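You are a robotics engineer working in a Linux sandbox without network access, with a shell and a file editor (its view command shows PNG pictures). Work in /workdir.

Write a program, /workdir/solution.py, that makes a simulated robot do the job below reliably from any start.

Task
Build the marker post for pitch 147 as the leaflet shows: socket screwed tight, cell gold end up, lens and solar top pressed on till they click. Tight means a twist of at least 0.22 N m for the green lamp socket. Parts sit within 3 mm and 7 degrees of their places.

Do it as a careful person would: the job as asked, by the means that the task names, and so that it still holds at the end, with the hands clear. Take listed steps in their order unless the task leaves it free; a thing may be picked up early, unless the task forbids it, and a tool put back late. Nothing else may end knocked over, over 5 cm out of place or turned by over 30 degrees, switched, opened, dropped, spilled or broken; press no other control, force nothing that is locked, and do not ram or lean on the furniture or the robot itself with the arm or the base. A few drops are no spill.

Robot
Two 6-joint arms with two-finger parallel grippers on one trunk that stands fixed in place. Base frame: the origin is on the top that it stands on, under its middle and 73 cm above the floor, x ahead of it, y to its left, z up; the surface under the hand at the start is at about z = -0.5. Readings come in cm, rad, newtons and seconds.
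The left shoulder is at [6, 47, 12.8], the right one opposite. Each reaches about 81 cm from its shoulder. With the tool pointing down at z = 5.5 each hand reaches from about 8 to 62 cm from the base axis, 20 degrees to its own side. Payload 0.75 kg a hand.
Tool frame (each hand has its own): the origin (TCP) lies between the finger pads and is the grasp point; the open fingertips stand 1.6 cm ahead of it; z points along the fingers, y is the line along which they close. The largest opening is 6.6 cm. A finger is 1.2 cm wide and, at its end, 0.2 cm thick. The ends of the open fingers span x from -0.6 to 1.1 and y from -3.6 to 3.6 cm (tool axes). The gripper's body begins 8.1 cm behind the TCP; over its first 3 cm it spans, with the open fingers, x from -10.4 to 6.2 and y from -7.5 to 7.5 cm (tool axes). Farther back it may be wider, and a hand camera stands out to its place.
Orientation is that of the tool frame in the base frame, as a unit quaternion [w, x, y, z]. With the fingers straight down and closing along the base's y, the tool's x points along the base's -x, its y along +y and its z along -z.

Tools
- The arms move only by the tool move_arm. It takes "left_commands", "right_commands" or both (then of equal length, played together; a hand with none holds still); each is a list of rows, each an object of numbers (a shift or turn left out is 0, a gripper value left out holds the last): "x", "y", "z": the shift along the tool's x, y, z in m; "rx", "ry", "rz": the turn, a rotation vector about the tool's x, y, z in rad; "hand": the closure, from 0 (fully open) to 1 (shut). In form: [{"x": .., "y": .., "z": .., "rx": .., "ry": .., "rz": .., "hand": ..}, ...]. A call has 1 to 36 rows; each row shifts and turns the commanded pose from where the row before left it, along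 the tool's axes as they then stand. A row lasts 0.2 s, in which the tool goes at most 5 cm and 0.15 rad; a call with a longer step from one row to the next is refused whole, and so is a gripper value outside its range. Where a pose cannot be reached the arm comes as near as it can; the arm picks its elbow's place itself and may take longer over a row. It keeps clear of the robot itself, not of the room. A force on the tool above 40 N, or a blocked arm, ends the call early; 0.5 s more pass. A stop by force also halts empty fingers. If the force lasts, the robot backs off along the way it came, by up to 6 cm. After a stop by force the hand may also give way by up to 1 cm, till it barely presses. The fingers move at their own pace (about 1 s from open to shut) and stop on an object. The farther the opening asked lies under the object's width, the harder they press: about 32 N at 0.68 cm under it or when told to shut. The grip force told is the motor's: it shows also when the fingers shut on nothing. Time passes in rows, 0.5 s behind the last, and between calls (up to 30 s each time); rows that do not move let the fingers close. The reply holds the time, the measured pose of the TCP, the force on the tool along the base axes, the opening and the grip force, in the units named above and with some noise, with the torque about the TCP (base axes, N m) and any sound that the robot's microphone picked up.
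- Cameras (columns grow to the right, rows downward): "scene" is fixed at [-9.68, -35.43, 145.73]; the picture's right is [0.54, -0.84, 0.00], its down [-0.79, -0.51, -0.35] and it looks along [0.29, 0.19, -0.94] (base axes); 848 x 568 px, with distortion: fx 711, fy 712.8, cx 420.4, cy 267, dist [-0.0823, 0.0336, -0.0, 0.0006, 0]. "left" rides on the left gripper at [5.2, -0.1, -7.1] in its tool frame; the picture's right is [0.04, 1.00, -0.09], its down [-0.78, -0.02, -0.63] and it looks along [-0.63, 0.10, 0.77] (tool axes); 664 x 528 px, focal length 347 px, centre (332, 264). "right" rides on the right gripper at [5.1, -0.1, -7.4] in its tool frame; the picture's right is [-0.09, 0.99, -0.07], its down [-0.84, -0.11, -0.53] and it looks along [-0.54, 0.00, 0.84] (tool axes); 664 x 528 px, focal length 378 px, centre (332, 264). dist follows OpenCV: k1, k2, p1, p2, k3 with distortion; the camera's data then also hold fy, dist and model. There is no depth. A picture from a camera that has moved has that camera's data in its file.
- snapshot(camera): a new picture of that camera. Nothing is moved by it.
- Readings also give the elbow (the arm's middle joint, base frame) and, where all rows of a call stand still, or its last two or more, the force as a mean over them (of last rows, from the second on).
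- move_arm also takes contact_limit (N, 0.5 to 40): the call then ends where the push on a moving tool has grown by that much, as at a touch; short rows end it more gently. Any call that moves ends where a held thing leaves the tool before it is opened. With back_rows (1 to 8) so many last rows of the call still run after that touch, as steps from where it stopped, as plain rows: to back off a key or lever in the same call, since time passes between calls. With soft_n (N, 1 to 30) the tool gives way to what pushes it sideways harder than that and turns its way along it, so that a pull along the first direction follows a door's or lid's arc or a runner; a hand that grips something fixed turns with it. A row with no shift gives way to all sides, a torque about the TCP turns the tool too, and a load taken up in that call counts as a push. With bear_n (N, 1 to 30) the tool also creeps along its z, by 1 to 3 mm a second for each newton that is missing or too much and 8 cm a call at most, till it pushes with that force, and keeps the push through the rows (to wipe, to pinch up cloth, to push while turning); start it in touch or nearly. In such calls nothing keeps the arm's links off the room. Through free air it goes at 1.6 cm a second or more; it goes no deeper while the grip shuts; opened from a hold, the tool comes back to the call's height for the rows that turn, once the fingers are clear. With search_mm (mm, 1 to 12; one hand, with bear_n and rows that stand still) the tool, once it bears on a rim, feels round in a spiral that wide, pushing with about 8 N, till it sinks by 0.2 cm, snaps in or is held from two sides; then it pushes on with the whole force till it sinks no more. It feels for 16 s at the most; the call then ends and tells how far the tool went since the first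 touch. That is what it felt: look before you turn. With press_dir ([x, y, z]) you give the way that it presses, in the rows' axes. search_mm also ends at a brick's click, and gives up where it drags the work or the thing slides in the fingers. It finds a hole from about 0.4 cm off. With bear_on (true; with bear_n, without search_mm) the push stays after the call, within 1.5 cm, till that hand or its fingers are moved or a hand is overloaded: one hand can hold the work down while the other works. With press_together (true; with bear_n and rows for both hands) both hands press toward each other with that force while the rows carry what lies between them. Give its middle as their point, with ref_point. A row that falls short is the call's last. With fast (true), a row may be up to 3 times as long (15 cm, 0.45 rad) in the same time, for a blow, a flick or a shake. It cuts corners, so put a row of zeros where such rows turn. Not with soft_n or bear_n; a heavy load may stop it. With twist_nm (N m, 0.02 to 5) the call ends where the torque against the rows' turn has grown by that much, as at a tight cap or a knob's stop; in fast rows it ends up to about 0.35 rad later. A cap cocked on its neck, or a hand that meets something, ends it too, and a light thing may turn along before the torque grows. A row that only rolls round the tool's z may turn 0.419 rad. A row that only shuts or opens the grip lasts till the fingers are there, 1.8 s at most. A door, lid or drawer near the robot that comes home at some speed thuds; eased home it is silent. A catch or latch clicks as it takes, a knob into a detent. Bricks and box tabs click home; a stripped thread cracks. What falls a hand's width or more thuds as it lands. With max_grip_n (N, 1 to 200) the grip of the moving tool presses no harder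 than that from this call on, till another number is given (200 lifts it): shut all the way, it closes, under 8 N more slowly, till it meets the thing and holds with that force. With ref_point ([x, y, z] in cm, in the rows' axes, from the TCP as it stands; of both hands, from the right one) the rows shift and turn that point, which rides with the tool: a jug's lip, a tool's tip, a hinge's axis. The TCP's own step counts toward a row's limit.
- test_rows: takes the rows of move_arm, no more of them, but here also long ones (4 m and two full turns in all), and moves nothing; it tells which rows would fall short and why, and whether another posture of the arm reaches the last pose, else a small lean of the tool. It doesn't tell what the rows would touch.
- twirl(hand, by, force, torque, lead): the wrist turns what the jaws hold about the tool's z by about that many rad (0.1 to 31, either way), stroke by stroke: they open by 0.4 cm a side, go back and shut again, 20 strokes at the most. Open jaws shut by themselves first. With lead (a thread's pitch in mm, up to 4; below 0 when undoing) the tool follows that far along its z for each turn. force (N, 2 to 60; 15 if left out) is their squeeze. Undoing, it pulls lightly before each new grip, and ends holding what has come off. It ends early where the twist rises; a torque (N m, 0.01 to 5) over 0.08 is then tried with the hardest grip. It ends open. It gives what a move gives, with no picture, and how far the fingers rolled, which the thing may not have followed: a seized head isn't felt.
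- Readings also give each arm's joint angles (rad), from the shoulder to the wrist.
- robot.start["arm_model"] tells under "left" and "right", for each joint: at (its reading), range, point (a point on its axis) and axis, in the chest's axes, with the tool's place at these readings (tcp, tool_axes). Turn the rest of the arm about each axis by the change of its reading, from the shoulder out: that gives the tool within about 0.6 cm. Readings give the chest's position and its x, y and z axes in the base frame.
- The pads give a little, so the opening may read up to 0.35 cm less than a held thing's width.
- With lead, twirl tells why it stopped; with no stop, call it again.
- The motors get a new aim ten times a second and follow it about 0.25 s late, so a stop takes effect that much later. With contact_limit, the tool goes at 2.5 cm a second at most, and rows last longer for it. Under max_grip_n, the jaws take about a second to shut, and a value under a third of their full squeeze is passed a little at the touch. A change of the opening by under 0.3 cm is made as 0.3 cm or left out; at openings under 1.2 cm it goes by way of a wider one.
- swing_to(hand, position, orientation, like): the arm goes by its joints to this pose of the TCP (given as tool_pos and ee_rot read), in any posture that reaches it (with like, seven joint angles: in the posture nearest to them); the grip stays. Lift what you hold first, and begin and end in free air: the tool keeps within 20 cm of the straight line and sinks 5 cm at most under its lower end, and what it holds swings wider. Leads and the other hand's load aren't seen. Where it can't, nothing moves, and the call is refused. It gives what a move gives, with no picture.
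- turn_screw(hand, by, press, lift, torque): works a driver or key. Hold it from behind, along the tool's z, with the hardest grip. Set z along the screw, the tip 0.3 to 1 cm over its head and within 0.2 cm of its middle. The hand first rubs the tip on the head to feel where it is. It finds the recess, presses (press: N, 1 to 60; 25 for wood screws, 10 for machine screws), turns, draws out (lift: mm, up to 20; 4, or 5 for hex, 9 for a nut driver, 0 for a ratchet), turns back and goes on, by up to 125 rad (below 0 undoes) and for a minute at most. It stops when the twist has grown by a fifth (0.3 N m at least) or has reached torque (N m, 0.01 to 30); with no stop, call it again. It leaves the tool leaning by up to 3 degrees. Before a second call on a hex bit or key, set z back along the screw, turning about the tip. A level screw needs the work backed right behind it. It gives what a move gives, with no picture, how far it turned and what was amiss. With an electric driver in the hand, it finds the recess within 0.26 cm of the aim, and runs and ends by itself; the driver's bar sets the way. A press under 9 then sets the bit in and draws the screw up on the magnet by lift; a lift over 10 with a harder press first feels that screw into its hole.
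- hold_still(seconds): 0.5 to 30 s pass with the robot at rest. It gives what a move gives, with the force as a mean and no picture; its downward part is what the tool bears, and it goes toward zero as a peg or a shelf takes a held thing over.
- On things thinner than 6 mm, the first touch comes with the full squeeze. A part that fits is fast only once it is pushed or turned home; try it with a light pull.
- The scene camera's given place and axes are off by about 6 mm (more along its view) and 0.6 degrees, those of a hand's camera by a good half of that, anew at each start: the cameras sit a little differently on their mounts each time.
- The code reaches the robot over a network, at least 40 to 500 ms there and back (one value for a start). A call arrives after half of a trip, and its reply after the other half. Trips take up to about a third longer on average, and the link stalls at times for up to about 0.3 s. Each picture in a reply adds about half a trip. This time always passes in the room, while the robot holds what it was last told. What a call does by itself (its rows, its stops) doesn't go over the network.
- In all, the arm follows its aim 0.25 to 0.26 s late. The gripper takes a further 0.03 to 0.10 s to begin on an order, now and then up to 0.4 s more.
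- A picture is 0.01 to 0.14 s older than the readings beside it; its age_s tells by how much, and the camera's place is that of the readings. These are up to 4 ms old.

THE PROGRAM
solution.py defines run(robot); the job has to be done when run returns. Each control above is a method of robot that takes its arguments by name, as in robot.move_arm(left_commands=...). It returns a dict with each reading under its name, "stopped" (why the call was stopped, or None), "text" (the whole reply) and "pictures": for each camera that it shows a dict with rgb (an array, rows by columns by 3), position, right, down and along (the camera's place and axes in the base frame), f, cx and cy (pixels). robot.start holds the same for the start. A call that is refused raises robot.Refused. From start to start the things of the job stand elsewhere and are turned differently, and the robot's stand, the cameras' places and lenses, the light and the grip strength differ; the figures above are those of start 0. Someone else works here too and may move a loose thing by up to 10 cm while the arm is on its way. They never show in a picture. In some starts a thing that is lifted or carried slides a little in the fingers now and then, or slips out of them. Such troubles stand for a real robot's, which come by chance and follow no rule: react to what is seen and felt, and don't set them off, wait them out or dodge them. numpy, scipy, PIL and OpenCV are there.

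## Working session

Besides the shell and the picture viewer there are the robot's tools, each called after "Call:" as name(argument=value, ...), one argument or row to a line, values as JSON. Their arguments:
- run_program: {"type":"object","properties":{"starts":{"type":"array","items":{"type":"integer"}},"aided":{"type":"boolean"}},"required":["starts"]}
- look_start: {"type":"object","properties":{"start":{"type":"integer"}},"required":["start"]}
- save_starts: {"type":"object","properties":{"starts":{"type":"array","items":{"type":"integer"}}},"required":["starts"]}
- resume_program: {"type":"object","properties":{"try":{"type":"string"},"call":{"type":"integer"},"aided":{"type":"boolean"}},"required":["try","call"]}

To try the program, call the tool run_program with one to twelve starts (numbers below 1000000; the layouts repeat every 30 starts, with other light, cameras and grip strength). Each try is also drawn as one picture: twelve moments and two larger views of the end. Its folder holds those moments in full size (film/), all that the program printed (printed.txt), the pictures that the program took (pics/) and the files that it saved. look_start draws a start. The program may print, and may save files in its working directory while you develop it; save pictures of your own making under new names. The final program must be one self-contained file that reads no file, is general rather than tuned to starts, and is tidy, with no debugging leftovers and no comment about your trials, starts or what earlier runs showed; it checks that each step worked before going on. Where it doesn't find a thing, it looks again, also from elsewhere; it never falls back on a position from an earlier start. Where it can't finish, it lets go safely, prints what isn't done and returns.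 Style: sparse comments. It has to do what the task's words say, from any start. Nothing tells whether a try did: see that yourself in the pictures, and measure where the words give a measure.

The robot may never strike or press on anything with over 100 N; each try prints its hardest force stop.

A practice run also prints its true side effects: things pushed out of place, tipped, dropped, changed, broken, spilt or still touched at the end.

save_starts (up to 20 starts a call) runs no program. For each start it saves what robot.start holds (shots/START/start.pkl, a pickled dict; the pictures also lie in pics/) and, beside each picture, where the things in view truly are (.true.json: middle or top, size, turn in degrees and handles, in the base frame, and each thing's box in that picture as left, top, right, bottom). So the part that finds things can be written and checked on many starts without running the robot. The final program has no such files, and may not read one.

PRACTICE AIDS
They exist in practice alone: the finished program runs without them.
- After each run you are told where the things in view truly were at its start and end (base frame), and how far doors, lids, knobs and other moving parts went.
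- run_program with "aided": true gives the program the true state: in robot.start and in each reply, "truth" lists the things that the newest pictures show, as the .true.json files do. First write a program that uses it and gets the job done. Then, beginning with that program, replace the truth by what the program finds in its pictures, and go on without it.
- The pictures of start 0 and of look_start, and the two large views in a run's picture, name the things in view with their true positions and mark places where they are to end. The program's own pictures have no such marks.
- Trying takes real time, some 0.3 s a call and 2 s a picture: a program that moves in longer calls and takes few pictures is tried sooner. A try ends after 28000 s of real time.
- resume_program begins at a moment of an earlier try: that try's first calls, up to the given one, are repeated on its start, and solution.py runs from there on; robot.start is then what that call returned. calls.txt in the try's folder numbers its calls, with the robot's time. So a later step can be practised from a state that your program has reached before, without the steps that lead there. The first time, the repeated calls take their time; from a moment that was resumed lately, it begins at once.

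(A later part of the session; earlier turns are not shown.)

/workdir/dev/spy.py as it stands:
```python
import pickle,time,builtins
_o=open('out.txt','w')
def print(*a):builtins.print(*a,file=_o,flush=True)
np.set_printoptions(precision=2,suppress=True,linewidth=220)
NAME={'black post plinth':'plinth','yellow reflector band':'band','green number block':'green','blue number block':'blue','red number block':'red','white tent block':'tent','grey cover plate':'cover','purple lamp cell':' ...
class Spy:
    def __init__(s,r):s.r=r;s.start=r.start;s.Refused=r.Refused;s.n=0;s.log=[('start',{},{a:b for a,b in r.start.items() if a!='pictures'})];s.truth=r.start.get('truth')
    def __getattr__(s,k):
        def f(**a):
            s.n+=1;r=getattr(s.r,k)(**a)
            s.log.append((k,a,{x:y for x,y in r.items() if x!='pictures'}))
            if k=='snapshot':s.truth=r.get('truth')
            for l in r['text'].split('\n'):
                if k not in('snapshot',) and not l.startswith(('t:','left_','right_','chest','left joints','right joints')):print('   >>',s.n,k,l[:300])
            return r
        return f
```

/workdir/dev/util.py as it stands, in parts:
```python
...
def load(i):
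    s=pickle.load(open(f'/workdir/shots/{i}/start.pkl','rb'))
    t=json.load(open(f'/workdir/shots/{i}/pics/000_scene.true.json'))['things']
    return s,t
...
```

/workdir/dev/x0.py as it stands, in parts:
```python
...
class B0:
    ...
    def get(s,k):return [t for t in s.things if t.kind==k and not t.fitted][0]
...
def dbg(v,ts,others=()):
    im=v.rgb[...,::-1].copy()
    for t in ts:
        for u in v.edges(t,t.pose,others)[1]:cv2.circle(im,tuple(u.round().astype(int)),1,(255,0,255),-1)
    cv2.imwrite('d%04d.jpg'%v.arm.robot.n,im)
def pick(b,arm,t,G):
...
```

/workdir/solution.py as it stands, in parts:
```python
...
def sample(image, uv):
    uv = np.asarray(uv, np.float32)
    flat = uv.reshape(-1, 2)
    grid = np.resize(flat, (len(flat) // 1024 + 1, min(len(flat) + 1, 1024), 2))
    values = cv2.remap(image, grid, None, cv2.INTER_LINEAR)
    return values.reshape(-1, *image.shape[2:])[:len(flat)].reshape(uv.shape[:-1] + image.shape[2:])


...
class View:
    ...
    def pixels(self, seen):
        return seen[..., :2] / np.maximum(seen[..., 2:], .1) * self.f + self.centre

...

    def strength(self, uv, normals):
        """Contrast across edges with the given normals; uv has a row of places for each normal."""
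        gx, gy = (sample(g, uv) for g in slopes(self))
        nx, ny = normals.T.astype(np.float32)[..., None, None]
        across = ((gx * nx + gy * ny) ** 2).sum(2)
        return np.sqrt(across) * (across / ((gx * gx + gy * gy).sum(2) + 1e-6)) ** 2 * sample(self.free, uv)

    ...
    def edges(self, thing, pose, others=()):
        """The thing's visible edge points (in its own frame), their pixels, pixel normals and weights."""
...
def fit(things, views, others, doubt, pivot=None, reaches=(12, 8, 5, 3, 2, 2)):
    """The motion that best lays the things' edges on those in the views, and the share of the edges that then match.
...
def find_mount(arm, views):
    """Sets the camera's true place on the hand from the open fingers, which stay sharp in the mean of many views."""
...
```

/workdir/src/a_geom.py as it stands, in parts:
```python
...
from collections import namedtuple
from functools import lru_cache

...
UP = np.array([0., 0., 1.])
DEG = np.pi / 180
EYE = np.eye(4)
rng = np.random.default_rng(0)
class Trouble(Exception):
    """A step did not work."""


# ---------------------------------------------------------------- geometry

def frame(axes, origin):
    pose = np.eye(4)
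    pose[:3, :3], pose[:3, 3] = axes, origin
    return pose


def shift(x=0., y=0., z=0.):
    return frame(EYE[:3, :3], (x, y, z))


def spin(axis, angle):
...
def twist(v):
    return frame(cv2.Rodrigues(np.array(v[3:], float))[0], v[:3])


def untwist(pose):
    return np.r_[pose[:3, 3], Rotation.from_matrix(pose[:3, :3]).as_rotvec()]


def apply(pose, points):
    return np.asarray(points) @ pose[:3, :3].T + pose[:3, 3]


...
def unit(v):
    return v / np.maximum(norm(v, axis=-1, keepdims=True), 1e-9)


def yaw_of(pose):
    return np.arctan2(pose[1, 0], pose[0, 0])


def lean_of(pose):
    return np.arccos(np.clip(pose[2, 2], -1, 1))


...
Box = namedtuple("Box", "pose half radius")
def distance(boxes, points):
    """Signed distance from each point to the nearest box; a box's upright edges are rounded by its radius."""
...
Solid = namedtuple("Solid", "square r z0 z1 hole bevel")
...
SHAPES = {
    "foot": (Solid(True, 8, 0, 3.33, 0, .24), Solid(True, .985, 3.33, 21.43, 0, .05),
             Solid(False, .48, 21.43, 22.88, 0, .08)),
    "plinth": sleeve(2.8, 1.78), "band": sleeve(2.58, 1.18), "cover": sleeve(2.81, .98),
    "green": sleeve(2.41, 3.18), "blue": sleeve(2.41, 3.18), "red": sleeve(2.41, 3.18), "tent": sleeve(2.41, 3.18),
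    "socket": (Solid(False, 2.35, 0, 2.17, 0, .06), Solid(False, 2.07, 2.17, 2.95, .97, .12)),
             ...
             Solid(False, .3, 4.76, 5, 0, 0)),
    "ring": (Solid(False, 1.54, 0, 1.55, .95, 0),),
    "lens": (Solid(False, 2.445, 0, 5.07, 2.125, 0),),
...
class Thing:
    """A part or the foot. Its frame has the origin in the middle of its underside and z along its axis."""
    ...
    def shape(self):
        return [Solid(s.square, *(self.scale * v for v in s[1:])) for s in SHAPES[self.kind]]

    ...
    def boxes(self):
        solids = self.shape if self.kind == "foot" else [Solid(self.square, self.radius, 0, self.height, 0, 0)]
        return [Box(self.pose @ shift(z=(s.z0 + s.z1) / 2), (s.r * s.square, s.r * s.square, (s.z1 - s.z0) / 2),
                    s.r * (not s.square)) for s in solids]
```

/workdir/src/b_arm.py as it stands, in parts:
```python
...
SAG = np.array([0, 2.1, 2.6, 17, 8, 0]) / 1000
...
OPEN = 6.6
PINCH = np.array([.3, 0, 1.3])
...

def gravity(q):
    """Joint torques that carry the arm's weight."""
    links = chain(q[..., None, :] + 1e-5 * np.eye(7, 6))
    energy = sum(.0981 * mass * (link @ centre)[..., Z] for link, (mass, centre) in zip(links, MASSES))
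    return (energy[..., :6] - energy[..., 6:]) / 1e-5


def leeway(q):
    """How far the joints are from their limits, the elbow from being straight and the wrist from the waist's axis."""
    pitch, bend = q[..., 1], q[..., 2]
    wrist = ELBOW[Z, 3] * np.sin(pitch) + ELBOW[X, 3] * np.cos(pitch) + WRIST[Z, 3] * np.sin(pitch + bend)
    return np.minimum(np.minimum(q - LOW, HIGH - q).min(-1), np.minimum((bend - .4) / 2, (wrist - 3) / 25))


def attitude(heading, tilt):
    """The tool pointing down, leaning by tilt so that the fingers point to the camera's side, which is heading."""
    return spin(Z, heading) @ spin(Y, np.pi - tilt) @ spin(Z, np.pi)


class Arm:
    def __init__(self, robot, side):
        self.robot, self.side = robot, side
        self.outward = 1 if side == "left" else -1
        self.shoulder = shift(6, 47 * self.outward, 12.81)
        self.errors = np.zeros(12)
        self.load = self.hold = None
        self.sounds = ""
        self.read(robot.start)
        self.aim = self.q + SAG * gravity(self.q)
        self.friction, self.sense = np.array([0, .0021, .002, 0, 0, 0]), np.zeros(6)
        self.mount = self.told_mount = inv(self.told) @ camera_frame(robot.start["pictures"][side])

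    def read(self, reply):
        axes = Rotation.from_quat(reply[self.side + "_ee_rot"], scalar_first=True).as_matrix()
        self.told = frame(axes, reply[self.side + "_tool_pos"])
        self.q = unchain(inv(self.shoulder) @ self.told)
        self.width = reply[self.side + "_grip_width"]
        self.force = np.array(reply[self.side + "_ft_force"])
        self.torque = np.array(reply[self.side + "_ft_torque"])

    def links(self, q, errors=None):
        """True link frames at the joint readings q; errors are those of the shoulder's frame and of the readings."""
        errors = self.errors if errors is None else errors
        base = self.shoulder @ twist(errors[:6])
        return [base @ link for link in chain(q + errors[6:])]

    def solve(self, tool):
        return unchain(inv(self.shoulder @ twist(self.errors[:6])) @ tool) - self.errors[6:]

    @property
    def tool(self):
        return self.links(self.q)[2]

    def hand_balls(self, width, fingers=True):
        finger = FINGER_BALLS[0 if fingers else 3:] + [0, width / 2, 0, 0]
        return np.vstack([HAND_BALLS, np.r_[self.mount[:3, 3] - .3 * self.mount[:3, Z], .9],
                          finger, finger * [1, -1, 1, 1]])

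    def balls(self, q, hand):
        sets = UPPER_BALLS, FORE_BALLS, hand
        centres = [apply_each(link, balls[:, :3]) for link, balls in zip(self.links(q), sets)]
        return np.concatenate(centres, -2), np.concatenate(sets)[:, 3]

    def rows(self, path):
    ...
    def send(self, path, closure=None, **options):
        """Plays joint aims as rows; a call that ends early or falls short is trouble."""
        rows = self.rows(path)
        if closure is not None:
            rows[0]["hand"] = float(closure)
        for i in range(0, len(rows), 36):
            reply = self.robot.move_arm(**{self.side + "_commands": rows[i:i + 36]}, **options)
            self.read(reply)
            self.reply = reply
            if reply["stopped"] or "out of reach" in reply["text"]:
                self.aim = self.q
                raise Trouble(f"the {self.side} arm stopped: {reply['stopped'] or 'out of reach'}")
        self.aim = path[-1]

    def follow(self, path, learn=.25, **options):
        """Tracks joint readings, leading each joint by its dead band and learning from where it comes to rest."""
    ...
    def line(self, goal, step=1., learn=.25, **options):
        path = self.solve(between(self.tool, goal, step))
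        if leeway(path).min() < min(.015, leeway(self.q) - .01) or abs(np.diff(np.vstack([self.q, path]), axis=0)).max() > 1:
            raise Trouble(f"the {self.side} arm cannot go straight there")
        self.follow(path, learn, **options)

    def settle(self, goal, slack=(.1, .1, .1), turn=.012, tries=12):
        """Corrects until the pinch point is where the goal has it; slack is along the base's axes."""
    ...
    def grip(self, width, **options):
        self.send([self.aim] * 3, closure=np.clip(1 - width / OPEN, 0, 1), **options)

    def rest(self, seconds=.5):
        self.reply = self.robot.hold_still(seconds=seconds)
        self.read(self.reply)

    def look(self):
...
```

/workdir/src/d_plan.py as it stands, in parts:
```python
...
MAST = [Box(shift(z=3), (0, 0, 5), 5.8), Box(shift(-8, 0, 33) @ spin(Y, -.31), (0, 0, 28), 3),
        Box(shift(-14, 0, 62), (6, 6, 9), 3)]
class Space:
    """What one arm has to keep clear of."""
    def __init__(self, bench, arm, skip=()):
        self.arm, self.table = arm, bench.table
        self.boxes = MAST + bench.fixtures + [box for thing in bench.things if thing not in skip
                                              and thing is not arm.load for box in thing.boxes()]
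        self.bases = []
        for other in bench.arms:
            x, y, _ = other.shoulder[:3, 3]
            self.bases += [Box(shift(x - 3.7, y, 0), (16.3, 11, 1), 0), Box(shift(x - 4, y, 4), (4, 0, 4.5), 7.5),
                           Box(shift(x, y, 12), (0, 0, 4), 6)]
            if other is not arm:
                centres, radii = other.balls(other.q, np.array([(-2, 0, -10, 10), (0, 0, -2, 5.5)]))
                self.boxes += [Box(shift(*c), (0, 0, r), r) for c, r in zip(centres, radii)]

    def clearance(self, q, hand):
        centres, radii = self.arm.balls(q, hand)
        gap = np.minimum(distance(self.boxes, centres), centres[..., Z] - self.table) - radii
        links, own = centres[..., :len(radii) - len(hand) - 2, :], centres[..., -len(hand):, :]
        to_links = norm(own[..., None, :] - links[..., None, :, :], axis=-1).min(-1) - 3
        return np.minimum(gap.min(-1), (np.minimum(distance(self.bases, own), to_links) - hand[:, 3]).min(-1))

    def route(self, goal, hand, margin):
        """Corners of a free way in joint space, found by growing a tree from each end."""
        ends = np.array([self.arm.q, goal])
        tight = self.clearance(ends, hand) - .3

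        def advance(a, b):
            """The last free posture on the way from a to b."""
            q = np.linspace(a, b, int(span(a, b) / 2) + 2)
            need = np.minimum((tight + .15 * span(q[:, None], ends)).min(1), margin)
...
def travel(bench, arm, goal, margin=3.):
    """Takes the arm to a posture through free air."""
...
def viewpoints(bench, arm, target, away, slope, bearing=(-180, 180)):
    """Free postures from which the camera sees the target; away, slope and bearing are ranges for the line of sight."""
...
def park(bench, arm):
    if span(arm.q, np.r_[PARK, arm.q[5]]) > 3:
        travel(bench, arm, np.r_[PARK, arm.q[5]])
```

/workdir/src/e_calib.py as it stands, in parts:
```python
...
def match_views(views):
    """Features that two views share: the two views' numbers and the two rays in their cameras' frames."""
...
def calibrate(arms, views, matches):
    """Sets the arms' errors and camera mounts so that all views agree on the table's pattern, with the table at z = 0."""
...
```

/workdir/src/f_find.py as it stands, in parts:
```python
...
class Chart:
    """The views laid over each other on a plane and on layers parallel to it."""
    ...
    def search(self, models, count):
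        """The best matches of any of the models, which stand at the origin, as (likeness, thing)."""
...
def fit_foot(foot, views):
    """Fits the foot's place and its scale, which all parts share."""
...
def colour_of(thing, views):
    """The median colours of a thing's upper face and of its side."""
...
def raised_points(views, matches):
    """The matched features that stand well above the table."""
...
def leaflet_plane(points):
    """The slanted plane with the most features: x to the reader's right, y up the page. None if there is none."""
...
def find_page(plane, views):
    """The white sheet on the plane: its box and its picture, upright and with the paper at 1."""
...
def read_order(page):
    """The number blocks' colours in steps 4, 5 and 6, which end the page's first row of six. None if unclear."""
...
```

```bash
cd /workdir && python3 - <<'EOF'
def sub(p,*pairs):
    s=open(p).read()
    for a,b in pairs:
        assert s.count(a)==1,(p,a,s.count(a));s=s.replace(a,b)
    open(p,'w').write(s)
open('/workdir/dev/ed.py','w').write('''def sub(p,*pairs):
    import glob
    p=glob.glob('/workdir/src/'+p+'_*.py')[0] if len(p)==1 else p
    s=open(p).read()
    for a,b in pairs:
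        assert s.count(a)==1,(p,a,s.count(a));s=s.replace(a,b)
    open(p,'w').write(s)
def put(name,text):
    """replace a top-level def/class"""
    import glob,re
    for p in glob.glob('/workdir/src/*.py'):
        s=open(p).read();m=re.search(r'^(def|class) '+name+r'\\b.*?(?=\\n\\n\\n|\\Z)',s,re.S|re.M)
        if m:open(p,'w').write(s[:m.start()]+text.strip('\\n')+(s[m.end():] or '\\n'));return
    raise KeyError(name)
''')
sub('src/b_arm.py',
('''def gravity(q):
    """Joint torques that carry the arm's weight."""
''','''def gravity(q, push=0.):
    """Joint torques that carry the arm's weight while the fingertips push down with so many newtons."""
'''),
('''    return (energy[..., :6]''','''    energy -= push / 100 * (links[2] @ np.r_[PINCH, 1])[..., Z]
    return (energy[..., :6]'''),
('''        self.sounds = ""
''','''        self.snapped = False
'''),
('''        self.torque = np.array(reply[self.side + "_ft_torque"])
''','''        self.torque = np.array(reply[self.side + "_ft_torque"])
        self.snapped |= any("heard" in line and "snap" in line for line in reply["text"].splitlines())
        self.reply = reply
'''),
('''            self.reply = reply
            if reply''','''            if reply'''),
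('''        self.reply = self.robot.hold_still(seconds=seconds)
        self.read(self.reply)
''','''        self.read(self.robot.hold_still(seconds=seconds))
'''))
sub('src/a_geom.py',
('''    @property
    def middle(self):''','''    @property
    def tipped(self):
        """Quarter turns by which it is from upright."""
        return round(lean_of(self.pose) / (90 * DEG))

    @property
    def middle(self):'''),
('''    "ring": (Solid(False, 1.54, 0, 1.55, .95, 0),),''','''    "ring": (Solid(False, 1.47, 0, 1.55, .95, 0),),'''))
sub('src/d_plan.py',
("        self.arm, self.table = arm, bench.table\n","        self.arm = arm\n"),
('''    def clearance(self, q, hand):
        centres, radii = self.arm.balls(q, hand)
        gap = np.minimum(distance(self.boxes, centres), centres[..., Z] - self.table) - radii
''','''    def clearance(self, q, hand, landing=False):
        """The smallest gap round the arm in each posture; when landing, the fingertips may meet the table."""
        centres, radii = self.arm.balls(q, hand)
        heights = centres[..., Z].copy()
        heights[..., -len(hand):] += 9 * landing * (hand[:, Z] > -2)
        gap = np.minimum(distance(self.boxes, centres), heights) - radii
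'''),
('''    def route(self, goal''','''    def ease(self, ways, hand):
        """For each way of tool poses: above 0 if the arm can go it, and 1 if with room to spare."""
        q = self.arm.solve(ways)
        ease = np.minimum(4 * leeway(q).min(1) - .2, 1) - 2 * (abs(np.diff(q, axis=1)) > 1).any((1, 2))
        able = ease > -.1
        if able.any():
            ease[able] = np.minimum(ease[able], 1.2 * self.clearance(q[able], hand, True).min(1) + .2)
        return np.where(able, ease, -9)

    def route(self, goal'''))
EOF
cat > src/g_bench.py <<'EOF'
# ---------------------------------------------------------------- knowing where everything is

KINDS = ["plinth", "band", "band", "green", "blue", "red", "tent", "cover", "socket", "cell", "ring", "lens", "top"]
COLOURS = {"plinth": (53, 50, 50), "band": (233, 201, 61), "green": (76, 151, 79), "blue": (67, 108, 173),
           "red": (197, 68, 60), "tent": (230, 225, 222), "cover": (147, 145, 141), "socket": (67, 88, 72),
           "cell": (218, 174, 101), "ring": (235, 230, 221), "lens": (155, 143, 124), "top": (53, 59, 100)}
FLANK_COLOURS = COLOURS | {"cell": (125, 80, 150), "top": (53, 50, 50)}
SWEEP = [(28, 58), (45, 55), (55, 42), (35, 42), (45, 28), (25, 28), (3, 26), (15, 14), (5, 10), (33, 12), (55, 14),
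         (50, 0), (35, -3), (20, -3), (20, -18), (42, -18)]
WORK_AREA = shift(30, 0), (46, 76)
UNSEEN = ([Box(spin(Z, angle) @ shift(x=105), (50, 200, 200), 0) for angle in (-.35, .35)]
          + [Box(shift(x=45), (35, 25, 25), 0), Box(shift(x=65), (30, 100, 28), 0)])


def resting(kind, scale, turn):
    """A part that is turned so and rests on the table at the origin."""
    part = Thing(kind, turn, scale)
    part.pose = shift(*UP * (part.radius if part.tipped == 1 else part.height / 2) - part.middle) @ turn
    return part


def models(kind, scale, tips):
    for tipped in tips:
        yaws = range(0, 360, 9) if tipped == 1 else range(0, 90, 6) if SHAPES[kind][0].square else [0]
        for yaw in yaws:
            yield resting(kind, scale, spin(Z, yaw * DEG) @ spin(Y, tipped * 90 * DEG))


def colour_match(part, views):
    colour = colour_of(part, views)[part.tipped % 2]
    off = np.log(colour + 10) - np.log(np.add((FLANK_COLOURS if part.tipped else COLOURS)[part.kind], 10))
    return np.nan_to_num(np.exp(-8 * off.var() - .3 * off.mean() ** 2))


class Bench:
    """The arms and all that is known of what stands round them."""

    def __init__(self, robot):
        self.arms = [Arm(robot, side) for side in ("left", "right")]
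        self.things, self.fixtures = [], UNSEEN
        self.foot = self.order = self.last_seen = None
        self.places = []

    @property
    def post(self):
        return [thing for thing in self.things if thing.fitted]

    def top_of(self, things):
        return max(apply(inv(self.foot.pose) @ thing.pose, UP * thing.height)[Z] for thing in things)

    def take_turn(self, arm):
        for other in self.arms:
            if other is not arm:
                park(self, other)

    def look_at(self, target, count, away, slope, bearing=(-180, 180), arms=None):
        """Up to so many views of the target from places far apart, by the arm that has the most choice."""
        arm, postures = max(((arm, viewpoints(self, arm, target, away, slope, bearing)) for arm in arms or self.arms),
                            key=lambda choice: len(choice[1]))
        self.take_turn(arm)
        eyes, views = (arm.links(postures)[2] @ arm.mount)[:, :3, 3], []
        apart = np.full(len(eyes), 1e3)
        for _ in range(min(count, len(eyes))):
            i = apart.argmax()
            apart = np.minimum(apart, norm(eyes - eyes[i], axis=1))
            with suppress(Trouble):
                travel(self, arm, postures[i])
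                views.append(arm.look())
        return views

    def sweep(self, away):
        return [view for arm in self.arms for x, y in SWEEP
                for view in self.look_at((x, y * arm.outward, 0), 1, away, (40, 90), arms=[arm])]

    def survey(self):
        for arm in self.arms:
            raised = arm.q - np.outer(np.linspace(0, .3, 10), np.eye(6)[1])
            with suppress(Trouble):
                arm.follow(raised[leeway(raised) >= min(leeway(arm.q), .05)])
        views = []
        for _ in range(3):
            views += self.sweep((36, 58))
            for arm in self.arms:
                find_mount(arm, [view for view in views if view.arm is arm])
            matches = match_views(views)
            if calibrate(self.arms, views, matches) > 800 and self.find_foot(views):
                plane = leaflet_plane(raised_points(views, matches))
                if plane is not None and self.read_leaflet(plane, views):
                    break
        else:
            raise Trouble("the leaflet could not be read" if self.foot else "the foot was not found")
        missing = self.spot(KINDS, Chart(views, *WORK_AREA), [0])
        if missing:
            self.spot(missing, Chart(views + self.sweep((25, 40)), *WORK_AREA), range(3))
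        self.places = np.array([thing.middle[:2] for thing in self.things])

    def find_foot(self, views):
        scales = [self.foot.scale] if len(self.post) > 1 else np.arange(.88, 1.13, .04)
        plates = [Thing("foot", spin(Z, yaw * DEG), scale) for yaw in range(0, 90, 4) for scale in scales]
        (_, foot), = Chart(views, *WORK_AREA, .5).search(plates, 1)
        near = sorted(views, key=lambda view: norm(view.pose[:3, 3] - foot.middle))[:20]
        if fit_foot(foot, near) < .3:
            return False
        if not self.foot:
            self.foot, self.things, foot.fitted = foot, [foot], True
        self.foot.scale = foot.scale
        move(self.post, foot.pose @ inv(self.foot.pose))
        return True

    def read_leaflet(self, plane, views):
        sheet, page = find_page(plane, views)
        facing = yaw_of(plane) / DEG + 90
        close = self.look_at(apply(sheet.pose, sheet.half * [.4, .5, 0]), 2, (25, 45), (20, 55), (facing - 35, facing + 35))
        sheet, page = find_page(plane, views + close)
        self.order = read_order(page)
        if self.order:
            ridge = apply(sheet.pose, sheet.half * [0, 1, 0])
            stand = shift(*ridge[:2]) @ spin(Z, yaw_of(plane))
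            self.fixtures = [Box(sheet.pose @ shift(z=-1), sheet.half + [.3, .3, 1.3], 0),
                             Box(stand @ shift(y=2), (sheet.half[X], 2.5, ridge[Z]), 0),
                             Box(stand @ shift(y=62), (200, 50, 200), 0)]
        return self.order

    def refit(self, part, views, reaches=(12, 8, 5, 3, 2, 2)):
        yaw = .08 if part.square or part.tipped == 1 else 1e-4
        change, share = fit([part], views, self.things, [.4, .4, .02, 1e-4, 1e-4, yaw], reaches=reaches)
        move([part], change)
        return share

    def spot(self, kinds, chart, tips):
        """Adds the loose parts of these kinds that the chart shows, and returns the kinds that it does not."""
        kinds, found = list(kinds), []
        for kind in dict.fromkeys(kinds):
            for tipped in tips:
                for likeness, part in chart.search(list(models(kind, self.foot.scale, [tipped])), 8):
                    near = sorted(chart.views, key=lambda view: view.rank(part.middle))[:10]
                    match = colour_match(part, near)
                    if likeness > .15 and match > .5 and self.vacant(part):
                        found.append((match * self.refit(part, near, (4, 3, 2, 2)), part))
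        for score, part in sorted(found, key=lambda entry: -entry[0]):
            log("  spot", part.kind, part.tipped, part.middle, round(score, 2)) if part.kind in kinds and self.vacant(part) else 0
            if score > .25 and part.kind in kinds and self.vacant(part):
                kinds.remove(part.kind)
                self.things.append(part)
        return kinds

    def vacant(self, part):
        return distance(MAST + [box for thing in self.things for box in thing.boxes()], part.middle) > .4

    def fetch(self, kind):
        """A loose part of that kind; if none is known, it is sought where one was last and then everywhere."""
        for attempt in range(4):
            for part in self.things:
                if part.kind == kind and not part.fitted:
                    return part
            if attempt == 0 and self.last_seen is not None:
                views = self.look_at((*self.last_seen[:2], 0), 6, (26, 42), (50, 90))
                self.spot([kind], Chart(views, shift(*self.last_seen[:2]), (20, 20)), range(3))
            elif attempt < 3:
                views = self.sweep((28, 48))
                plate = self.foot.pose @ shift(z=self.foot.shape[0].z1)
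                missing = self.spot([kind], Chart(views, *WORK_AREA), range(3))
                self.spot(missing, Chart(views, plate, (12, 12)), range(3))
        raise Missing(f"the {kind} was not found")

    def forget(self, part):
        self.things.remove(part)
        self.last_seen = part.middle


def move(things, change):
    for thing in things:
        thing.pose = change @ thing.pose


EOF
cat > src/h_handle.py <<'EOF'
# ---------------------------------------------------------------- picking up and setting down

GRIP_HEIGHTS = {"socket": 1.3, "cell": 3.4, "ring": .9, "lens": 3.4, "top": 1.2}
SEATS = {"socket": 22.1, "cell": 23.3, "ring": 24.67, "lens": 24, "top": 28.5}
ENTRIES = {"socket": 22.88, "cell": 24.65, "ring": 28.05, "lens": 24.65, "top": 29}


def grasp_pose(part, heading, tilt):
    """The tool's pose for holding a part where it is; heading counts from the part's side."""
    pivot = frame(EYE[:3, :3], part.middle)
    if part.tipped == 1:
        pivot = pivot @ spin(Z, np.arctan2(part.pose[Y, Z], part.pose[X, Z]))
    else:
        pivot = pivot @ spin(Z, yaw_of(part.pose))
    along = GRIP_HEIGHTS.get(part.kind, SHAPES[part.kind][-1].z1 / 2) * part.scale
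    if not part.tipped or part.kind in ("socket", "top"):
        pivot[:3, 3] = apply(part.pose, UP * along)
    if part.tipped != 1:
        tips = .3 * np.cos(tilt) + .5 * abs(np.sin(tilt))
        pivot[Z, 3] = max(pivot[Z, 3], part.middle[Z] - part.height / 2 + tips + .18)
    behind = .2 * part.square * (tilt > 0)
    return pivot @ spin(Z, heading) @ shift(x=-behind) @ attitude(0, tilt) @ shift(*-PINCH)


def headings(part):
    count = 2 if part.tipped == 1 else 4 if part.square else 24
    return np.arange(count) * 2 * np.pi / count


def opening(part):
    return min(2 * part.radius + 1.2, OPEN)


def tilt_of(hold):
    """The tool's tilt when the held part is upright."""
    return np.arctan2(hold[X, Z], -hold[Z, Z])


def quarter_turns(hold):
    """How far from upright a part that is held so has to be set down."""
    tilt = tilt_of(hold) / DEG
    return np.sign(tilt) * np.ceil((abs(tilt) - 60) / 90)


def forward(tool):
    return unit(tool[..., :3, Z] * [1, 1, 0])


def nudged(tool, ahead=0., up=0.):
    tool = tool.copy()
    tool[..., :3, 3] += ahead * forward(tool) + up * UP
    return tool


def levels(bench, part):
    """Heights on the post of the part's underside: where it rests, where it meets its guide, where it is clear."""
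    plate, bar, _ = bench.foot.shape
    if part.square:
        below = sum(other.height for other in bench.post if other.square and other not in (bench.foot, part))
        return plate.z1 + below, bar.z1, bench.foot.height
    return SEATS[part.kind] * part.scale, ENTRIES[part.kind] * part.scale, bench.top_of(bench.post)


def best_turn(bench, arm, part, hold):
    """The ease of putting a part that is held so on the post, and the turn about the post that gives it."""
    seat, _, clear = levels(bench, part)
    turns = np.arange(0, 360, 90 if part.square else 15) * DEG
    seated = bench.foot.pose @ shift(z=seat) @ spin(Z, turns) @ inv(hold)
    way = [nudged(seated, -6, 3)] + [nudged(seated, up=up) for up in np.linspace(0, clear - seat + 3.3, 6)]
    if part.square:
        way.append(nudged(seated, 4.2, clear - seat + 2.3))
    ease = Space(bench, arm, [part]).ease(np.stack(way, 1), arm.hand_balls(opening(part), False))
    stretch = arm.solve(way[-1])[:, 1]
    best = (ease - .2 * stretch).argmax()
    return ease[best], turns[best]


def grasps(bench, part, tilts, skip):
    """For each arm and tilt, the easiest grasp as (ease, arm, tool pose)."""
    for arm, tilt in itertools.product(bench.arms, tilts):
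        tools = np.array([grasp_pose(part, heading, tilt * DEG) for heading in headings(part)])
        ways = np.stack([nudged(tools, up=up) for up in (0, 2, 4.5, 7)], 1)
        ease = Space(bench, arm, [skip]).ease(ways, arm.hand_balls(opening(part)))
        best = (ease - .1 * arm.solve(tools)[:, 1]).argmax()
        yield ease[best], arm, tools[best]


def onward_grasp(bench, part, skip):
    """The easiest grasp that takes the part to the post or, if it is tipped, nearer to upright."""
    tilts = (42, -42, 34, -34) if part.tipped else (42, 45, 39, 32, 22) if part.square else (-40, -45, -32)
    options = [(-9, None, None)]
    for ease, arm, tool in grasps(bench, part, tilts, skip):
        hold = inv(tool) @ part.pose
        if ease > 0 and not part.tipped:
            ease = min(ease, best_turn(bench, arm, part, hold)[0])
            options.append((ease - abs(ease * (tilt_of(hold) - tilts[0] * DEG)), arm, tool))
        elif abs(quarter_turns(hold)) < part.tipped:
            options.append((ease, arm, tool))
    return max(options, key=lambda option: option[0])


def study(arm, view):
    """Finds from a view how the load sits in the fingers, where it may have slid or swung."""
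    part, pivot = arm.load, view.tool @ shift(*PINCH)
    if abs(arm.width - 2 * part.radius) > .6:
        raise Trouble(f"the {part.kind} is not in the fingers")
    end_on = not part.square and abs(view.pose[:3, Z] @ (view.tool @ arm.hold)[:3, Z]) > .85
    stiff = .02 if part.square else .003
    doubt = [.3, .05, .3, stiff, .004 if end_on else .1, stiff]
    fits = []
    for spread in (1, 2.2):
        for x, z, swing in itertools.product((0, -spread, spread), repeat=3):
            seed = twist([.4 * x, 0, .4 * z, 0, 0 if end_on else .18 * swing, 0])
            part.pose = pivot @ seed @ inv(pivot) @ view.tool @ arm.hold
            change, share = fit([part], [view], [], doubt, pivot, (14, 10, 7, 5, 3, 2, 2))
            moved = untwist(inv(pivot) @ change @ pivot @ seed)
            fits.append((share - .07 * np.sqrt(norm(moved * [3, 10, 3, 20, 8, 20])), share, change @ part.pose, moved))
        _, share, part.pose, moved = max(fits, key=lambda entry: entry[0])
        if share > .3:
            break
    log("  study", arm.robot.n, moved * [10, 10, 10, 57, 57, 57], round(share, 2), round(fits[0][1], 2), arm.width)
    arm.hold = inv(view.tool) @ part.pose
    log(view, [part])


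def pick(bench, arm, part, tool):
    grasp = inv(part.pose) @ tool
    bench.take_turn(arm)
    travel(bench, arm, arm.solve(nudged(tool, up=7)))
    for height in (3, 1.5):
        view = arm.look()
        before = part.middle  # log
        share = bench.refit(part, [view])
        log("  look", arm.robot.n, (part.middle - before) * 10, round(share, 2))
        log(view, [part])
        if share < (.17 if part.kind == "lens" else .27):
            bench.forget(part)
            raise Trouble(f"the {part.kind} is no longer where it was")
        arm.line(nudged(part.pose @ grasp, up=height))
    tool = part.pose @ grasp
    arm.grip(opening(part))
    arm.settle(nudged(tool, up=1.5), (.15, .15, .5))
    arm.line(nudged(tool, up=.4))
    if arm.tool[Z, 3] - tool[Z, 3] < 1:
        arm.settle(tool, (.1, .1, .08))
        arm.grip(2 * part.radius + .4)
        arm.grip(0)
        arm.rest()
    log("  grip", arm.robot.n, arm.width, round(2 * part.radius, 2), (apply(arm.tool, PINCH) - apply(tool, PINCH)) * 10)
    if abs(arm.width - 2 * part.radius + .1) > .35:
        bench.forget(part)
        raise Trouble(f"the fingers missed the {part.kind}")
    arm.load, arm.hold = part, inv(arm.tool) @ part.pose
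    arm.hold[Y, 3] -= apply(arm.hold, UP * part.height / 2)[Y]
    arm.line(nudged(tool, up=7))
    study(arm, arm.look())


def release(arm):
    part, arm.load = arm.load, None
    arm.grip(opening(part))
    arm.rest()


def landing(bench, arm):
    """Where and how to set the load down so that it is most easily taken onward."""
    part, best = arm.load, (-9, None, None)
    tip = spin(Y, -quarter_turns(arm.hold) * 90 * DEG)
    tilt = np.clip(tilt_of(arm.hold) - quarter_turns(arm.hold) * 90 * DEG, -46 * DEG, 46 * DEG)
    upright = attitude(0, tilt_of(arm.hold)) @ arm.hold
    rest = resting(part.kind, part.scale, inv(tip) @ spin(Z, yaw_of(upright)))
    held = Thing(part.kind, attitude(0, tilt) @ arm.hold, part.scale)
    lean = norm(untwist(inv(rest.pose) @ held.pose)[3:])
    tool = shift(*rest.middle - held.middle + UP * part.radius * np.sin(lean)) @ attitude(0, tilt)
    space, hand = Space(bench, arm), arm.hand_balls(opening(part))
    for attempt in range(250):
        spot = rng.dirichlet(np.full(len(bench.places), .15)) @ bench.places
        if distance(space.boxes + space.bases, np.r_[spot, 1]) < part.radius + 4.5 - attempt / 100:
            continue
        places = shift(*spot) @ spin(Z, rng.uniform(-np.pi, np.pi, 12))
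        ease = space.ease(np.stack([nudged(places @ tool, up=up) for up in (0, 2, 4.5, 7)], 1), hand)
        for i in np.argsort(-ease)[:2]:
            if ease[i] > max(best[0], .1):
                after = Thing(part.kind, places[i] @ rest.pose, part.scale)
                prospect = min(ease[i], max(onward_grasp(bench, after, part)[0], ease[i] - 2))
                best = max(best, (prospect, places[i] @ tool, after.pose), key=lambda option: option[0])
        if best[0] > .8 - attempt / 200:
            break
    log("  landing", attempt, best[0], best[2] is not None and best[2][:3, 3])
    if best[1] is None:
        raise Trouble(f"no place to set the {part.kind} down")
    return best[1:]


def set_down(bench, arm):
    part = arm.load
    tool, pose = landing(bench, arm)
    middle = apply(tool @ arm.hold, UP * part.height / 2)
    travel(bench, arm, arm.solve(nudged(tool, up=7)))
    study(arm, arm.look())
    tool[:3, 3] += middle - apply(tool @ arm.hold, UP * part.height / 2)
    arm.line(nudged(tool, up=.8))
    arm.settle(nudged(tool, up=.05), (.3, .3, .1), .03)
    release(arm)
    part.pose = pose
    arm.line(nudged(tool, up=7), .5)
    arm.grip(OPEN)


EOF
cat > src/i_job.py <<'EOF'
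# ---------------------------------------------------------------- building the post

def refit_post(bench, views, height):
    pivot = bench.foot.pose @ shift(z=height)
    change, share = fit(bench.post, views, bench.things, [.2, .2, .03, .001, .001, .03], pivot)
    log("  post", views[0].arm.robot.n, untwist(inv(pivot) @ change @ pivot) * [10, 10, 10, 57, 57, 57], round(share, 2))
    move(bench.post, change)
    log(views[-1], bench.post + [views[0].arm.load] * bool(views[0].arm.load), bench.things)
    return share


class Placing:
    """Guides an arm's load onto the post."""

    def __init__(self, bench, arm, turn):
        self.bench, self.arm, self.part, self.turn = bench, arm, arm.load, turn
        self.seat, self.entry, self.clear = levels(bench, arm.load)
        self.views, self.lead = [], np.zeros(2)

    def place(self, height):
        return self.bench.foot.pose @ shift(z=height) @ spin(Z, self.turn)

    def tool(self, height):
        return self.place(height) @ inv(self.arm.hold)

    def miss(self, height):
        return untwist(inv(self.place(height)) @ self.arm.tool @ self.arm.hold)

    def look(self):
        self.views = self.views[-1:] + [self.arm.look()]
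        study(self.arm, self.views[-1])
        refit_post(self.bench, self.views[-1:], self.entry)

    def align(self, height, slack):
        for _ in range(15):
            miss = self.miss(height)
            if abs(miss[:2]).max() < slack and abs(miss[Z]) < .1 + 2 * slack and norm(miss[3:]) < .012:
                break
            self.arm.line(self.tool(height), learn=.2)
        self.lead = np.zeros(2)

    def lower(self, height, step=.3):
        """Moves toward the height, leading sideways by what earlier steps were off. Tells how far above it stayed."""
        self.arm.line(self.place(height) @ shift(*self.lead) @ inv(self.arm.hold), step, learn=0)
        miss = self.miss(height)
        log("   lower", self.arm.robot.n, round(height - self.entry, 1), miss * [10, 10, 10, 57, 57, 57], self.arm.force)
        self.lead = np.clip(self.lead - .7 * miss[:2] - .04 * (miss[Z] > .3) * np.tanh(miss[:2] / .02), -.5, .5)
        return miss[Z]

    def approach(self):
        arm = self.arm
        travel(self.bench, arm, arm.solve(self.tool(self.clear + 3.3)))
        if self.part.square:
            arm.line(nudged(self.tool(self.clear + 2.3), 4.2))
            self.look()
            arm.line(self.tool(self.clear + 2.3))
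        else:
            arm.line(self.tool(self.clear + 1.5))
            self.look()
        self.align(self.clear + .6, .15)

    def thread(self):
        depth = min(.6, self.entry - self.seat + .1)
        for _ in range(6):
            self.arm.line(self.tool(self.entry + .55), .5)
            self.look()
            self.align(self.entry + .3, .04 if self.part.square else .06)
            for _ in range(7):
                if self.lower(self.entry - depth, .2) < .25:
                    break
            study(self.arm, self.arm.look())
            miss = self.miss(self.entry)
            log("   thread", miss * [10, 10, 10, 57, 57, 57])
            if miss[Z] < -depth / 2:
                return
        raise Trouble(f"the {self.part.kind} does not go on")

    def slide(self):
        step = 2.5 if self.part.square else .6
        for height in np.linspace(self.entry - .6, self.seat, int((self.entry - self.seat) / step) + 2)[1:]:
            for _ in range(4):
                if self.lower(height, .5) < (.2 if height == self.seat else .5):
                    break


def place(bench, arm, turn):
    job = Placing(bench, arm, turn)
    part = job.part
    arm.snapped = False
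    job.approach()
    job.thread()
    job.slide()
    release(arm)
    arm.grip(OPEN)
    part.pose, part.fitted = job.place(job.seat), True
    view = arm.look()
    change, share = fit([part], [view], bench.things, [.1, .1, .3, .01, .01, .02])
    log("  seated", arm.robot.n, (apply(change, part.middle) - part.middle) * 10, round(lean_of(change) / DEG, 1), round(share, 2))
    log(view, bench.post, bench.things)
    arm.line(nudged(arm.tool, -6, 3))


def stroke_for(bench, socket):
    """The arm, tilt and headings of the longest clockwise stroke on the socket."""
    circle, options = np.arange(360, -360, -3) * DEG, []
    for arm, tilt in itertools.product(bench.arms, (-35 * DEG, -42 * DEG, -48 * DEG)):
        tools = np.array([grasp_pose(socket, heading, tilt) for heading in circle])
        ways = np.stack([np.roll(tools, 1, 0), tools, nudged(tools, up=.5)], 1)
        free = Space(bench, arm, [socket]).ease(ways, arm.hand_balls(OPEN, False)) > .25
        options += [(arm, tilt, circle[list(run)])
                    for good, run in itertools.groupby(range(len(circle)), free.__getitem__) if good]
    if not options:
        raise Trouble("no hand can turn the socket")
    return max(options, key=lambda option: len(option[2]))


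def tighten(bench, socket):
    arm, tilt, stroke = stroke_for(bench, socket)
    log(" stroke", arm.side, tilt / DEG, len(stroke) * 3)

    def tool(i):
        return grasp_pose(socket, stroke[i], tilt)

    def swing(start, end):
        arm.follow(arm.solve(np.array([tool(i) for i in np.linspace(start, end, abs(end - start) + 1, dtype=int)])))

    def gap():
        view = arm.look()
        refit_post(bench, [view], bench.foot.height)
        change, share = fit([socket], [view], bench.things, [.01, .01, .2, 1e-4, 1e-4, 1e-4])
        height = (inv(bench.foot.pose) @ change @ socket.pose)[Z, 3]
        socket.pose = socket.pose @ shift(z=height - (inv(bench.foot.pose) @ socket.pose)[Z, 3])
        log("  gap", round(height - 21.7 * socket.scale, 2), round(share, 2))
        return height - 21.7 * socket.scale

    bench.take_turn(arm)
    i = middle = len(stroke) // 2
    travel(bench, arm, arm.solve(nudged(tool(i), -5, 3)))
    gap()
    arm.line(tool(i))
    tight = False
    for _ in range(int(900 / len(stroke))):
        swing(i, 0)
        gap()
        arm.settle(tool(0), (.1, .1, .2))
        arm.grip(2 * socket.radius + .3)
        arm.grip(0)
        i, twists = 0, []
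        while i < len(stroke) - 1 and not tight:
            i = min(i + (1 if twists and twists[-1] > .16 else 3), len(stroke) - 1)
            arm.line(nudged(tool(i), up=-.15), learn=0)
            twists.append(arm.torque[Z])
            tight = min(twists[-2:]) > .45 or len(twists) > 7 and min(twists[-8:]) > .32
        log("  twists", arm.robot.n, arm.width, np.array(twists))
        arm.grip(OPEN)
        if tight:
            break
    swing(i, middle)
    gap()
    arm.line(nudged(tool(middle), -5, 3))
    if not tight:
        raise Trouble("the socket does not get tight")


def press(bench, part):
    """Presses on the lens's rim or the top's middle with the fingertips till it snaps."""
    width = part.radius + part.shape[0].hole - .18 if part.kind == "lens" else 1.5
    options = []
    for arm, tilt in itertools.product(bench.arms, np.arange(-60, 1, 10) * DEG):
        tools = (shift(*apply(part.pose, UP * part.height)) @ attitude(np.arange(0, 360, 15) * DEG, tilt)
                 @ shift(-.75, 0, -1.6))
        ease = Space(bench, arm, [part]).ease(np.stack([nudged(tools, up=up) for up in (-3, 0, 3.5)], 1),
                                              arm.hand_balls(width, False))
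        options.append((ease.max() + tilt, arm, tools[ease.argmax()]))
    _, arm, tool = max(options, key=lambda option: option[0])
    log(" press", arm.side, _, lean_of(tool) / DEG)
    bench.take_turn(arm)
    travel(bench, arm, arm.solve(nudged(tool, up=3.5)))
    refit_post(bench, [arm.look()], bench.top_of([part]))
    tool[:3, 3] += apply(part.pose, UP * part.height) - apply(tool, [.75, 0, 1.6])
    arm.grip(width)
    arm.settle(nudged(tool, up=.6), (.06, .06, .2))
    arm.snapped, lead = False, np.zeros(2)
    for push in np.arange(0, 42, 2.):
        q = arm.solve(shift(*lead) @ tool)
        arm.send([q + SAG * gravity(q, push)])
        miss = apply(arm.tool, PINCH) - apply(tool, PINCH)
        log("   push", arm.robot.n, push, miss * 10, arm.force, arm.width)
        lead = np.clip(lead - .6 * miss[:2], -.8, .8)
        if arm.snapped or miss[Z] < -.6 or norm(arm.force) > 35:
            break
    arm.line(nudged(tool, up=3.5))
    arm.grip(OPEN)
    if not arm.snapped:
        raise Trouble(f"the {part.kind} did not click")


def recover(bench):
    """Frees the hands: a load is set down, empty fingers back away."""
    for arm in bench.arms:
        part = arm.load
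        arm.rest()
        if part and abs(arm.width - 2 * part.radius) > .6:
            part.pose, arm.load = arm.tool @ arm.hold, None
            bench.forget(part)
        if arm.load:
            there = apply(inv(bench.foot.pose) @ arm.tool, arm.hold[:3, 3])
            rise = (bench.top_of(bench.post) + 3 if norm(there[:2]) < 6 else 7) - there[Z]
            with suppress(Trouble):
                arm.line(nudged(arm.tool, up=max(rise, 0)), .5)
            set_down(bench, arm)
        elif Space(bench, arm).clearance(arm.q, arm.hand_balls(OPEN)) < 2.5:
            with suppress(Trouble):
                arm.grip(min(arm.width + 1.5, OPEN))
                arm.line(nudged(arm.tool, -1, 4))
        arm.grip(OPEN)


def bring(bench, kind):
    """One handling of a part of that kind: onto the post if it can be, else to a better place. Tells the part."""
    part = bench.fetch(kind)
    ease, arm, tool = onward_grasp(bench, part, part)
    log(kind, part.middle, part.tipped, "onward", round(ease, 2), arm and arm.side)
    if ease < .1:
        ease, arm, tool = max(grasps(bench, part, (-25, -10, -40, 5, 20, 32, 42), part), key=lambda option: option[0])
    log(" grasp", round(ease, 2), arm.side, round(tilt_of(inv(tool) @ part.pose) / DEG))
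    if ease < -1:
        raise Missing(f"the {kind} is out of reach")
    pick(bench, arm, part, tool)
    ease, turn = best_turn(bench, arm, part, arm.hold)
    if ease > -.1 and not quarter_turns(arm.hold) and (part.square or tilt_of(arm.hold) < -15 * DEG):
        place(bench, arm, turn)
    else:
        set_down(bench, arm)
    return part


def add(bench, kind):
    part = None
    for _ in range(12):
        try:
            recover(bench)
            if not (part and part.fitted):
                part = bring(bench, kind)
            if part.fitted:
                if kind == "socket":
                    tighten(bench, part)
                elif kind in ("lens", "top"):
                    press(bench, part)
                return
        except Missing:
            raise
        except Trouble as trouble:
            print(f"Trying again: {trouble}.")
    raise Trouble(f"the {kind} could not be fitted")


def run(robot):
    bench = Bench(robot)
    steps = list(KINDS)
    try:
        bench.survey()
        steps = ["plinth", "band", *bench.order, "band", "tent", "cover", "socket", "cell", "ring", "lens", "top"]
        while steps:
            add(bench, steps[0])
            del steps[0]
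        print("The marker post is built.")
    except (Trouble, robot.Refused) as trouble:
        print(f"Not done: {', '.join(steps)} ({trouble}).")
    with suppress(Trouble, robot.Refused):
        recover(bench)
    for arm in bench.arms:
        with suppress(Trouble, robot.Refused):
            park(bench, arm)
EOF
python3 - <<'EOF'
from dev.ed import *
sub('a',("from functools","from contextlib import suppress\nfrom functools"),('''    """A step did not work."""
''','''    """A step did not work."""


class Missing(Trouble):
    """A part cannot be had, so trying again will not help."""
'''))
sub('c',('''    def strength(self''','''    def rank(self, point):
        """Low for a view that shows the point from near by."""
        seen = apply(inv(self.pose), point)
        return norm(seen) + 100 * (sample(self.free, self.pixels(seen)) == 0)

    def strength(self'''))
EOF
cat >> dev/spy.py <<'EOF'
def log(*a):
    if isinstance(a[0],View):
        v=a[0];im=v.rgb[...,::-1].copy()
        for t in a[1]:
            for u in v.edges(t,t.pose,a[2] if len(a)>2 else ())[1]:cv2.circle(im,tuple(u.round().astype(int)),1,(255,0,255),-1)
        cv2.imwrite('d%04d.jpg'%v.arm.robot.n,im)
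        STATE[v.arm.robot.n]=dict(side=v.arm.side,q=v.q,width=v.width,f=v.f,c=v.centre,hold=v.arm.hold,load=v.arm.load and v.arm.load.kind,shot=v.arm.robot.shots,truth=v.arm.robot.truth,things=[(t.kind,t.pose,t.fitted,t in a[1]) for t in BENCH[0].things])
    else:print(*[x.round(1 if abs(x).max(initial=0)>1.2 else 2) if isinstance(x,np.ndarray) else x for x in a])
STATE={};BENCH=[];_run=run;_B=Bench
class Bench(_B):
    def __init__(s,r):super().__init__(r);BENCH.append(s)
def run(robot):
    robot=Spy(robot);t0=time.time()
    try:_run(robot)
    finally:
        b=BENCH[0];print('END calls',robot.n,'shots',robot.shots,'cpu',round(time.process_time()),'wall',round(time.time()-t0))
        pickle.dump(robot.log,open('log.pkl','wb'));pickle.dump(dict(state=STATE,start=robot.start,arms=[(a.errors,a.mount) for a in b.arms],scale=b.foot and b.foot.scale,fix=[tuple(f) for f in b.fixtures],places=b.places),open('state.pkl','wb'))
EOF
sed -i "s/s.n=0;s.log/s.n=0;s.shots=0;s.log/; s/if k=='snapshot':s.truth=r.get('truth')/if k=='snapshot':s.truth=r.get('truth');s.shots+=1/" dev/spy.py
cat > mk <<'EOF'
#!/bin/sh
cd /workdir; cat src/[a-z]_*.py dev/spy.py > solution.py; python3 -c "import ast;ast.parse(open('solution.py').read())"
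EOF
chmod +x mk; ./mk; python3 -c "
import pickle;s=pickle.load(open('shots/0/start.pkl','rb'));print(s.keys())"
```

```text
dict_keys(['stopped', 'text', 't', 'left_tool_pos', 'left_ee_rot', 'left_ft_force', 'left_ft_torque', 'left_grip_width', 'left_gripper_force', 'left_joint angles', 'left_elbow', 'right_tool_pos', 'right_ee_rot', 'right_ft_force', 'right_ft_torque', 'right_grip_width', 'right_gripper_force', 'right_joint angles', 'right_elbow', 'chest position', 'chest axes', 'pictures', 'arm_model'])
```

Call:
run_program(
  starts=[5],
  aided=true,
)

```text
start 5: the program ran to its end; ended at 2298 s after 1215 calls; force stops 0; side effects: none; picture: runs/018_start5/film.png
truly, at the start (base frame, cm): black post plinth middle [32.7, -21.3, 0.2], turned -62.0 degrees; yellow reflector band middle [18.4, -10.6, -0.1], turned 100.0 degrees; green number block middle [43.3, 18.4, 1.0], turned 57.0 degrees; blue number block middle [33.0, 19.4, 1.0], turned 177.0 degrees; red number block middle [58.2, -9.5, 1.0], turned -30.0 degrees; yellow reflector band middle [11.8, 8.7, -0.1], turned 95.0 degrees; white tent block middle [35.9, -36.8, 1.0], turned 23.0 degrees; grey cover plate middle [20.3, 41.2, -0.2], turned 131.0 degrees; purple lamp cell middle [27.7, -39.4, 1.8], turned 79.0 degrees; white light ring middle [48.5, -42.4, 0.1], turned 135.0 degrees; green lamp socket middle [46.8, 0.0, 0.9], turned 125.0 degrees; clear lamp lens middle [18.1, 21.0, 1.9], turned 134.0 degrees; black solar top middle [28.2, 36.8, 0.2], turned 83.0 degrees; marker post foot middle [33.8, -4.2, 10.9], turned -84.0 degrees; leaflet middle [61.2, 26.2, 12.8], turned -83.0 degrees
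truly, at the end (base frame, cm): black post plinth middle [33.9, -4.2, 3.8], turned 7.0 degrees; yellow reflector band middle [33.8, -4.2, 5.3], turned 97.0 degrees; green number block middle [33.8, -4.3, 7.6], turned -83.0 degrees; blue number block middle [33.8, -4.2, 10.8], turned -173.0 degrees; red number block middle [33.9, -4.2, 14.1], turned 6.0 degrees; yellow reflector band middle [33.8, -4.2, 16.3], turned -173.0 degrees; white tent block middle [33.8, -4.2, 18.6], turned -174.0 degrees; grey cover plate middle [33.9, -4.2, 20.7], turned -174.0 degrees; purple lamp cell middle [33.8, -4.2, 25.4], turned 81.0 degrees; white light ring middle [33.9, -4.2, 25.1], turned -131.0 degrees; green lamp socket middle [33.8, -4.3, 22.8], turned -124.0 degrees; clear lamp lens middle [33.8, -4.3, 26.1], turned 122.0 degrees; black solar top middle [33.8, -4.3, 29.0], turned -78.0 degrees
```

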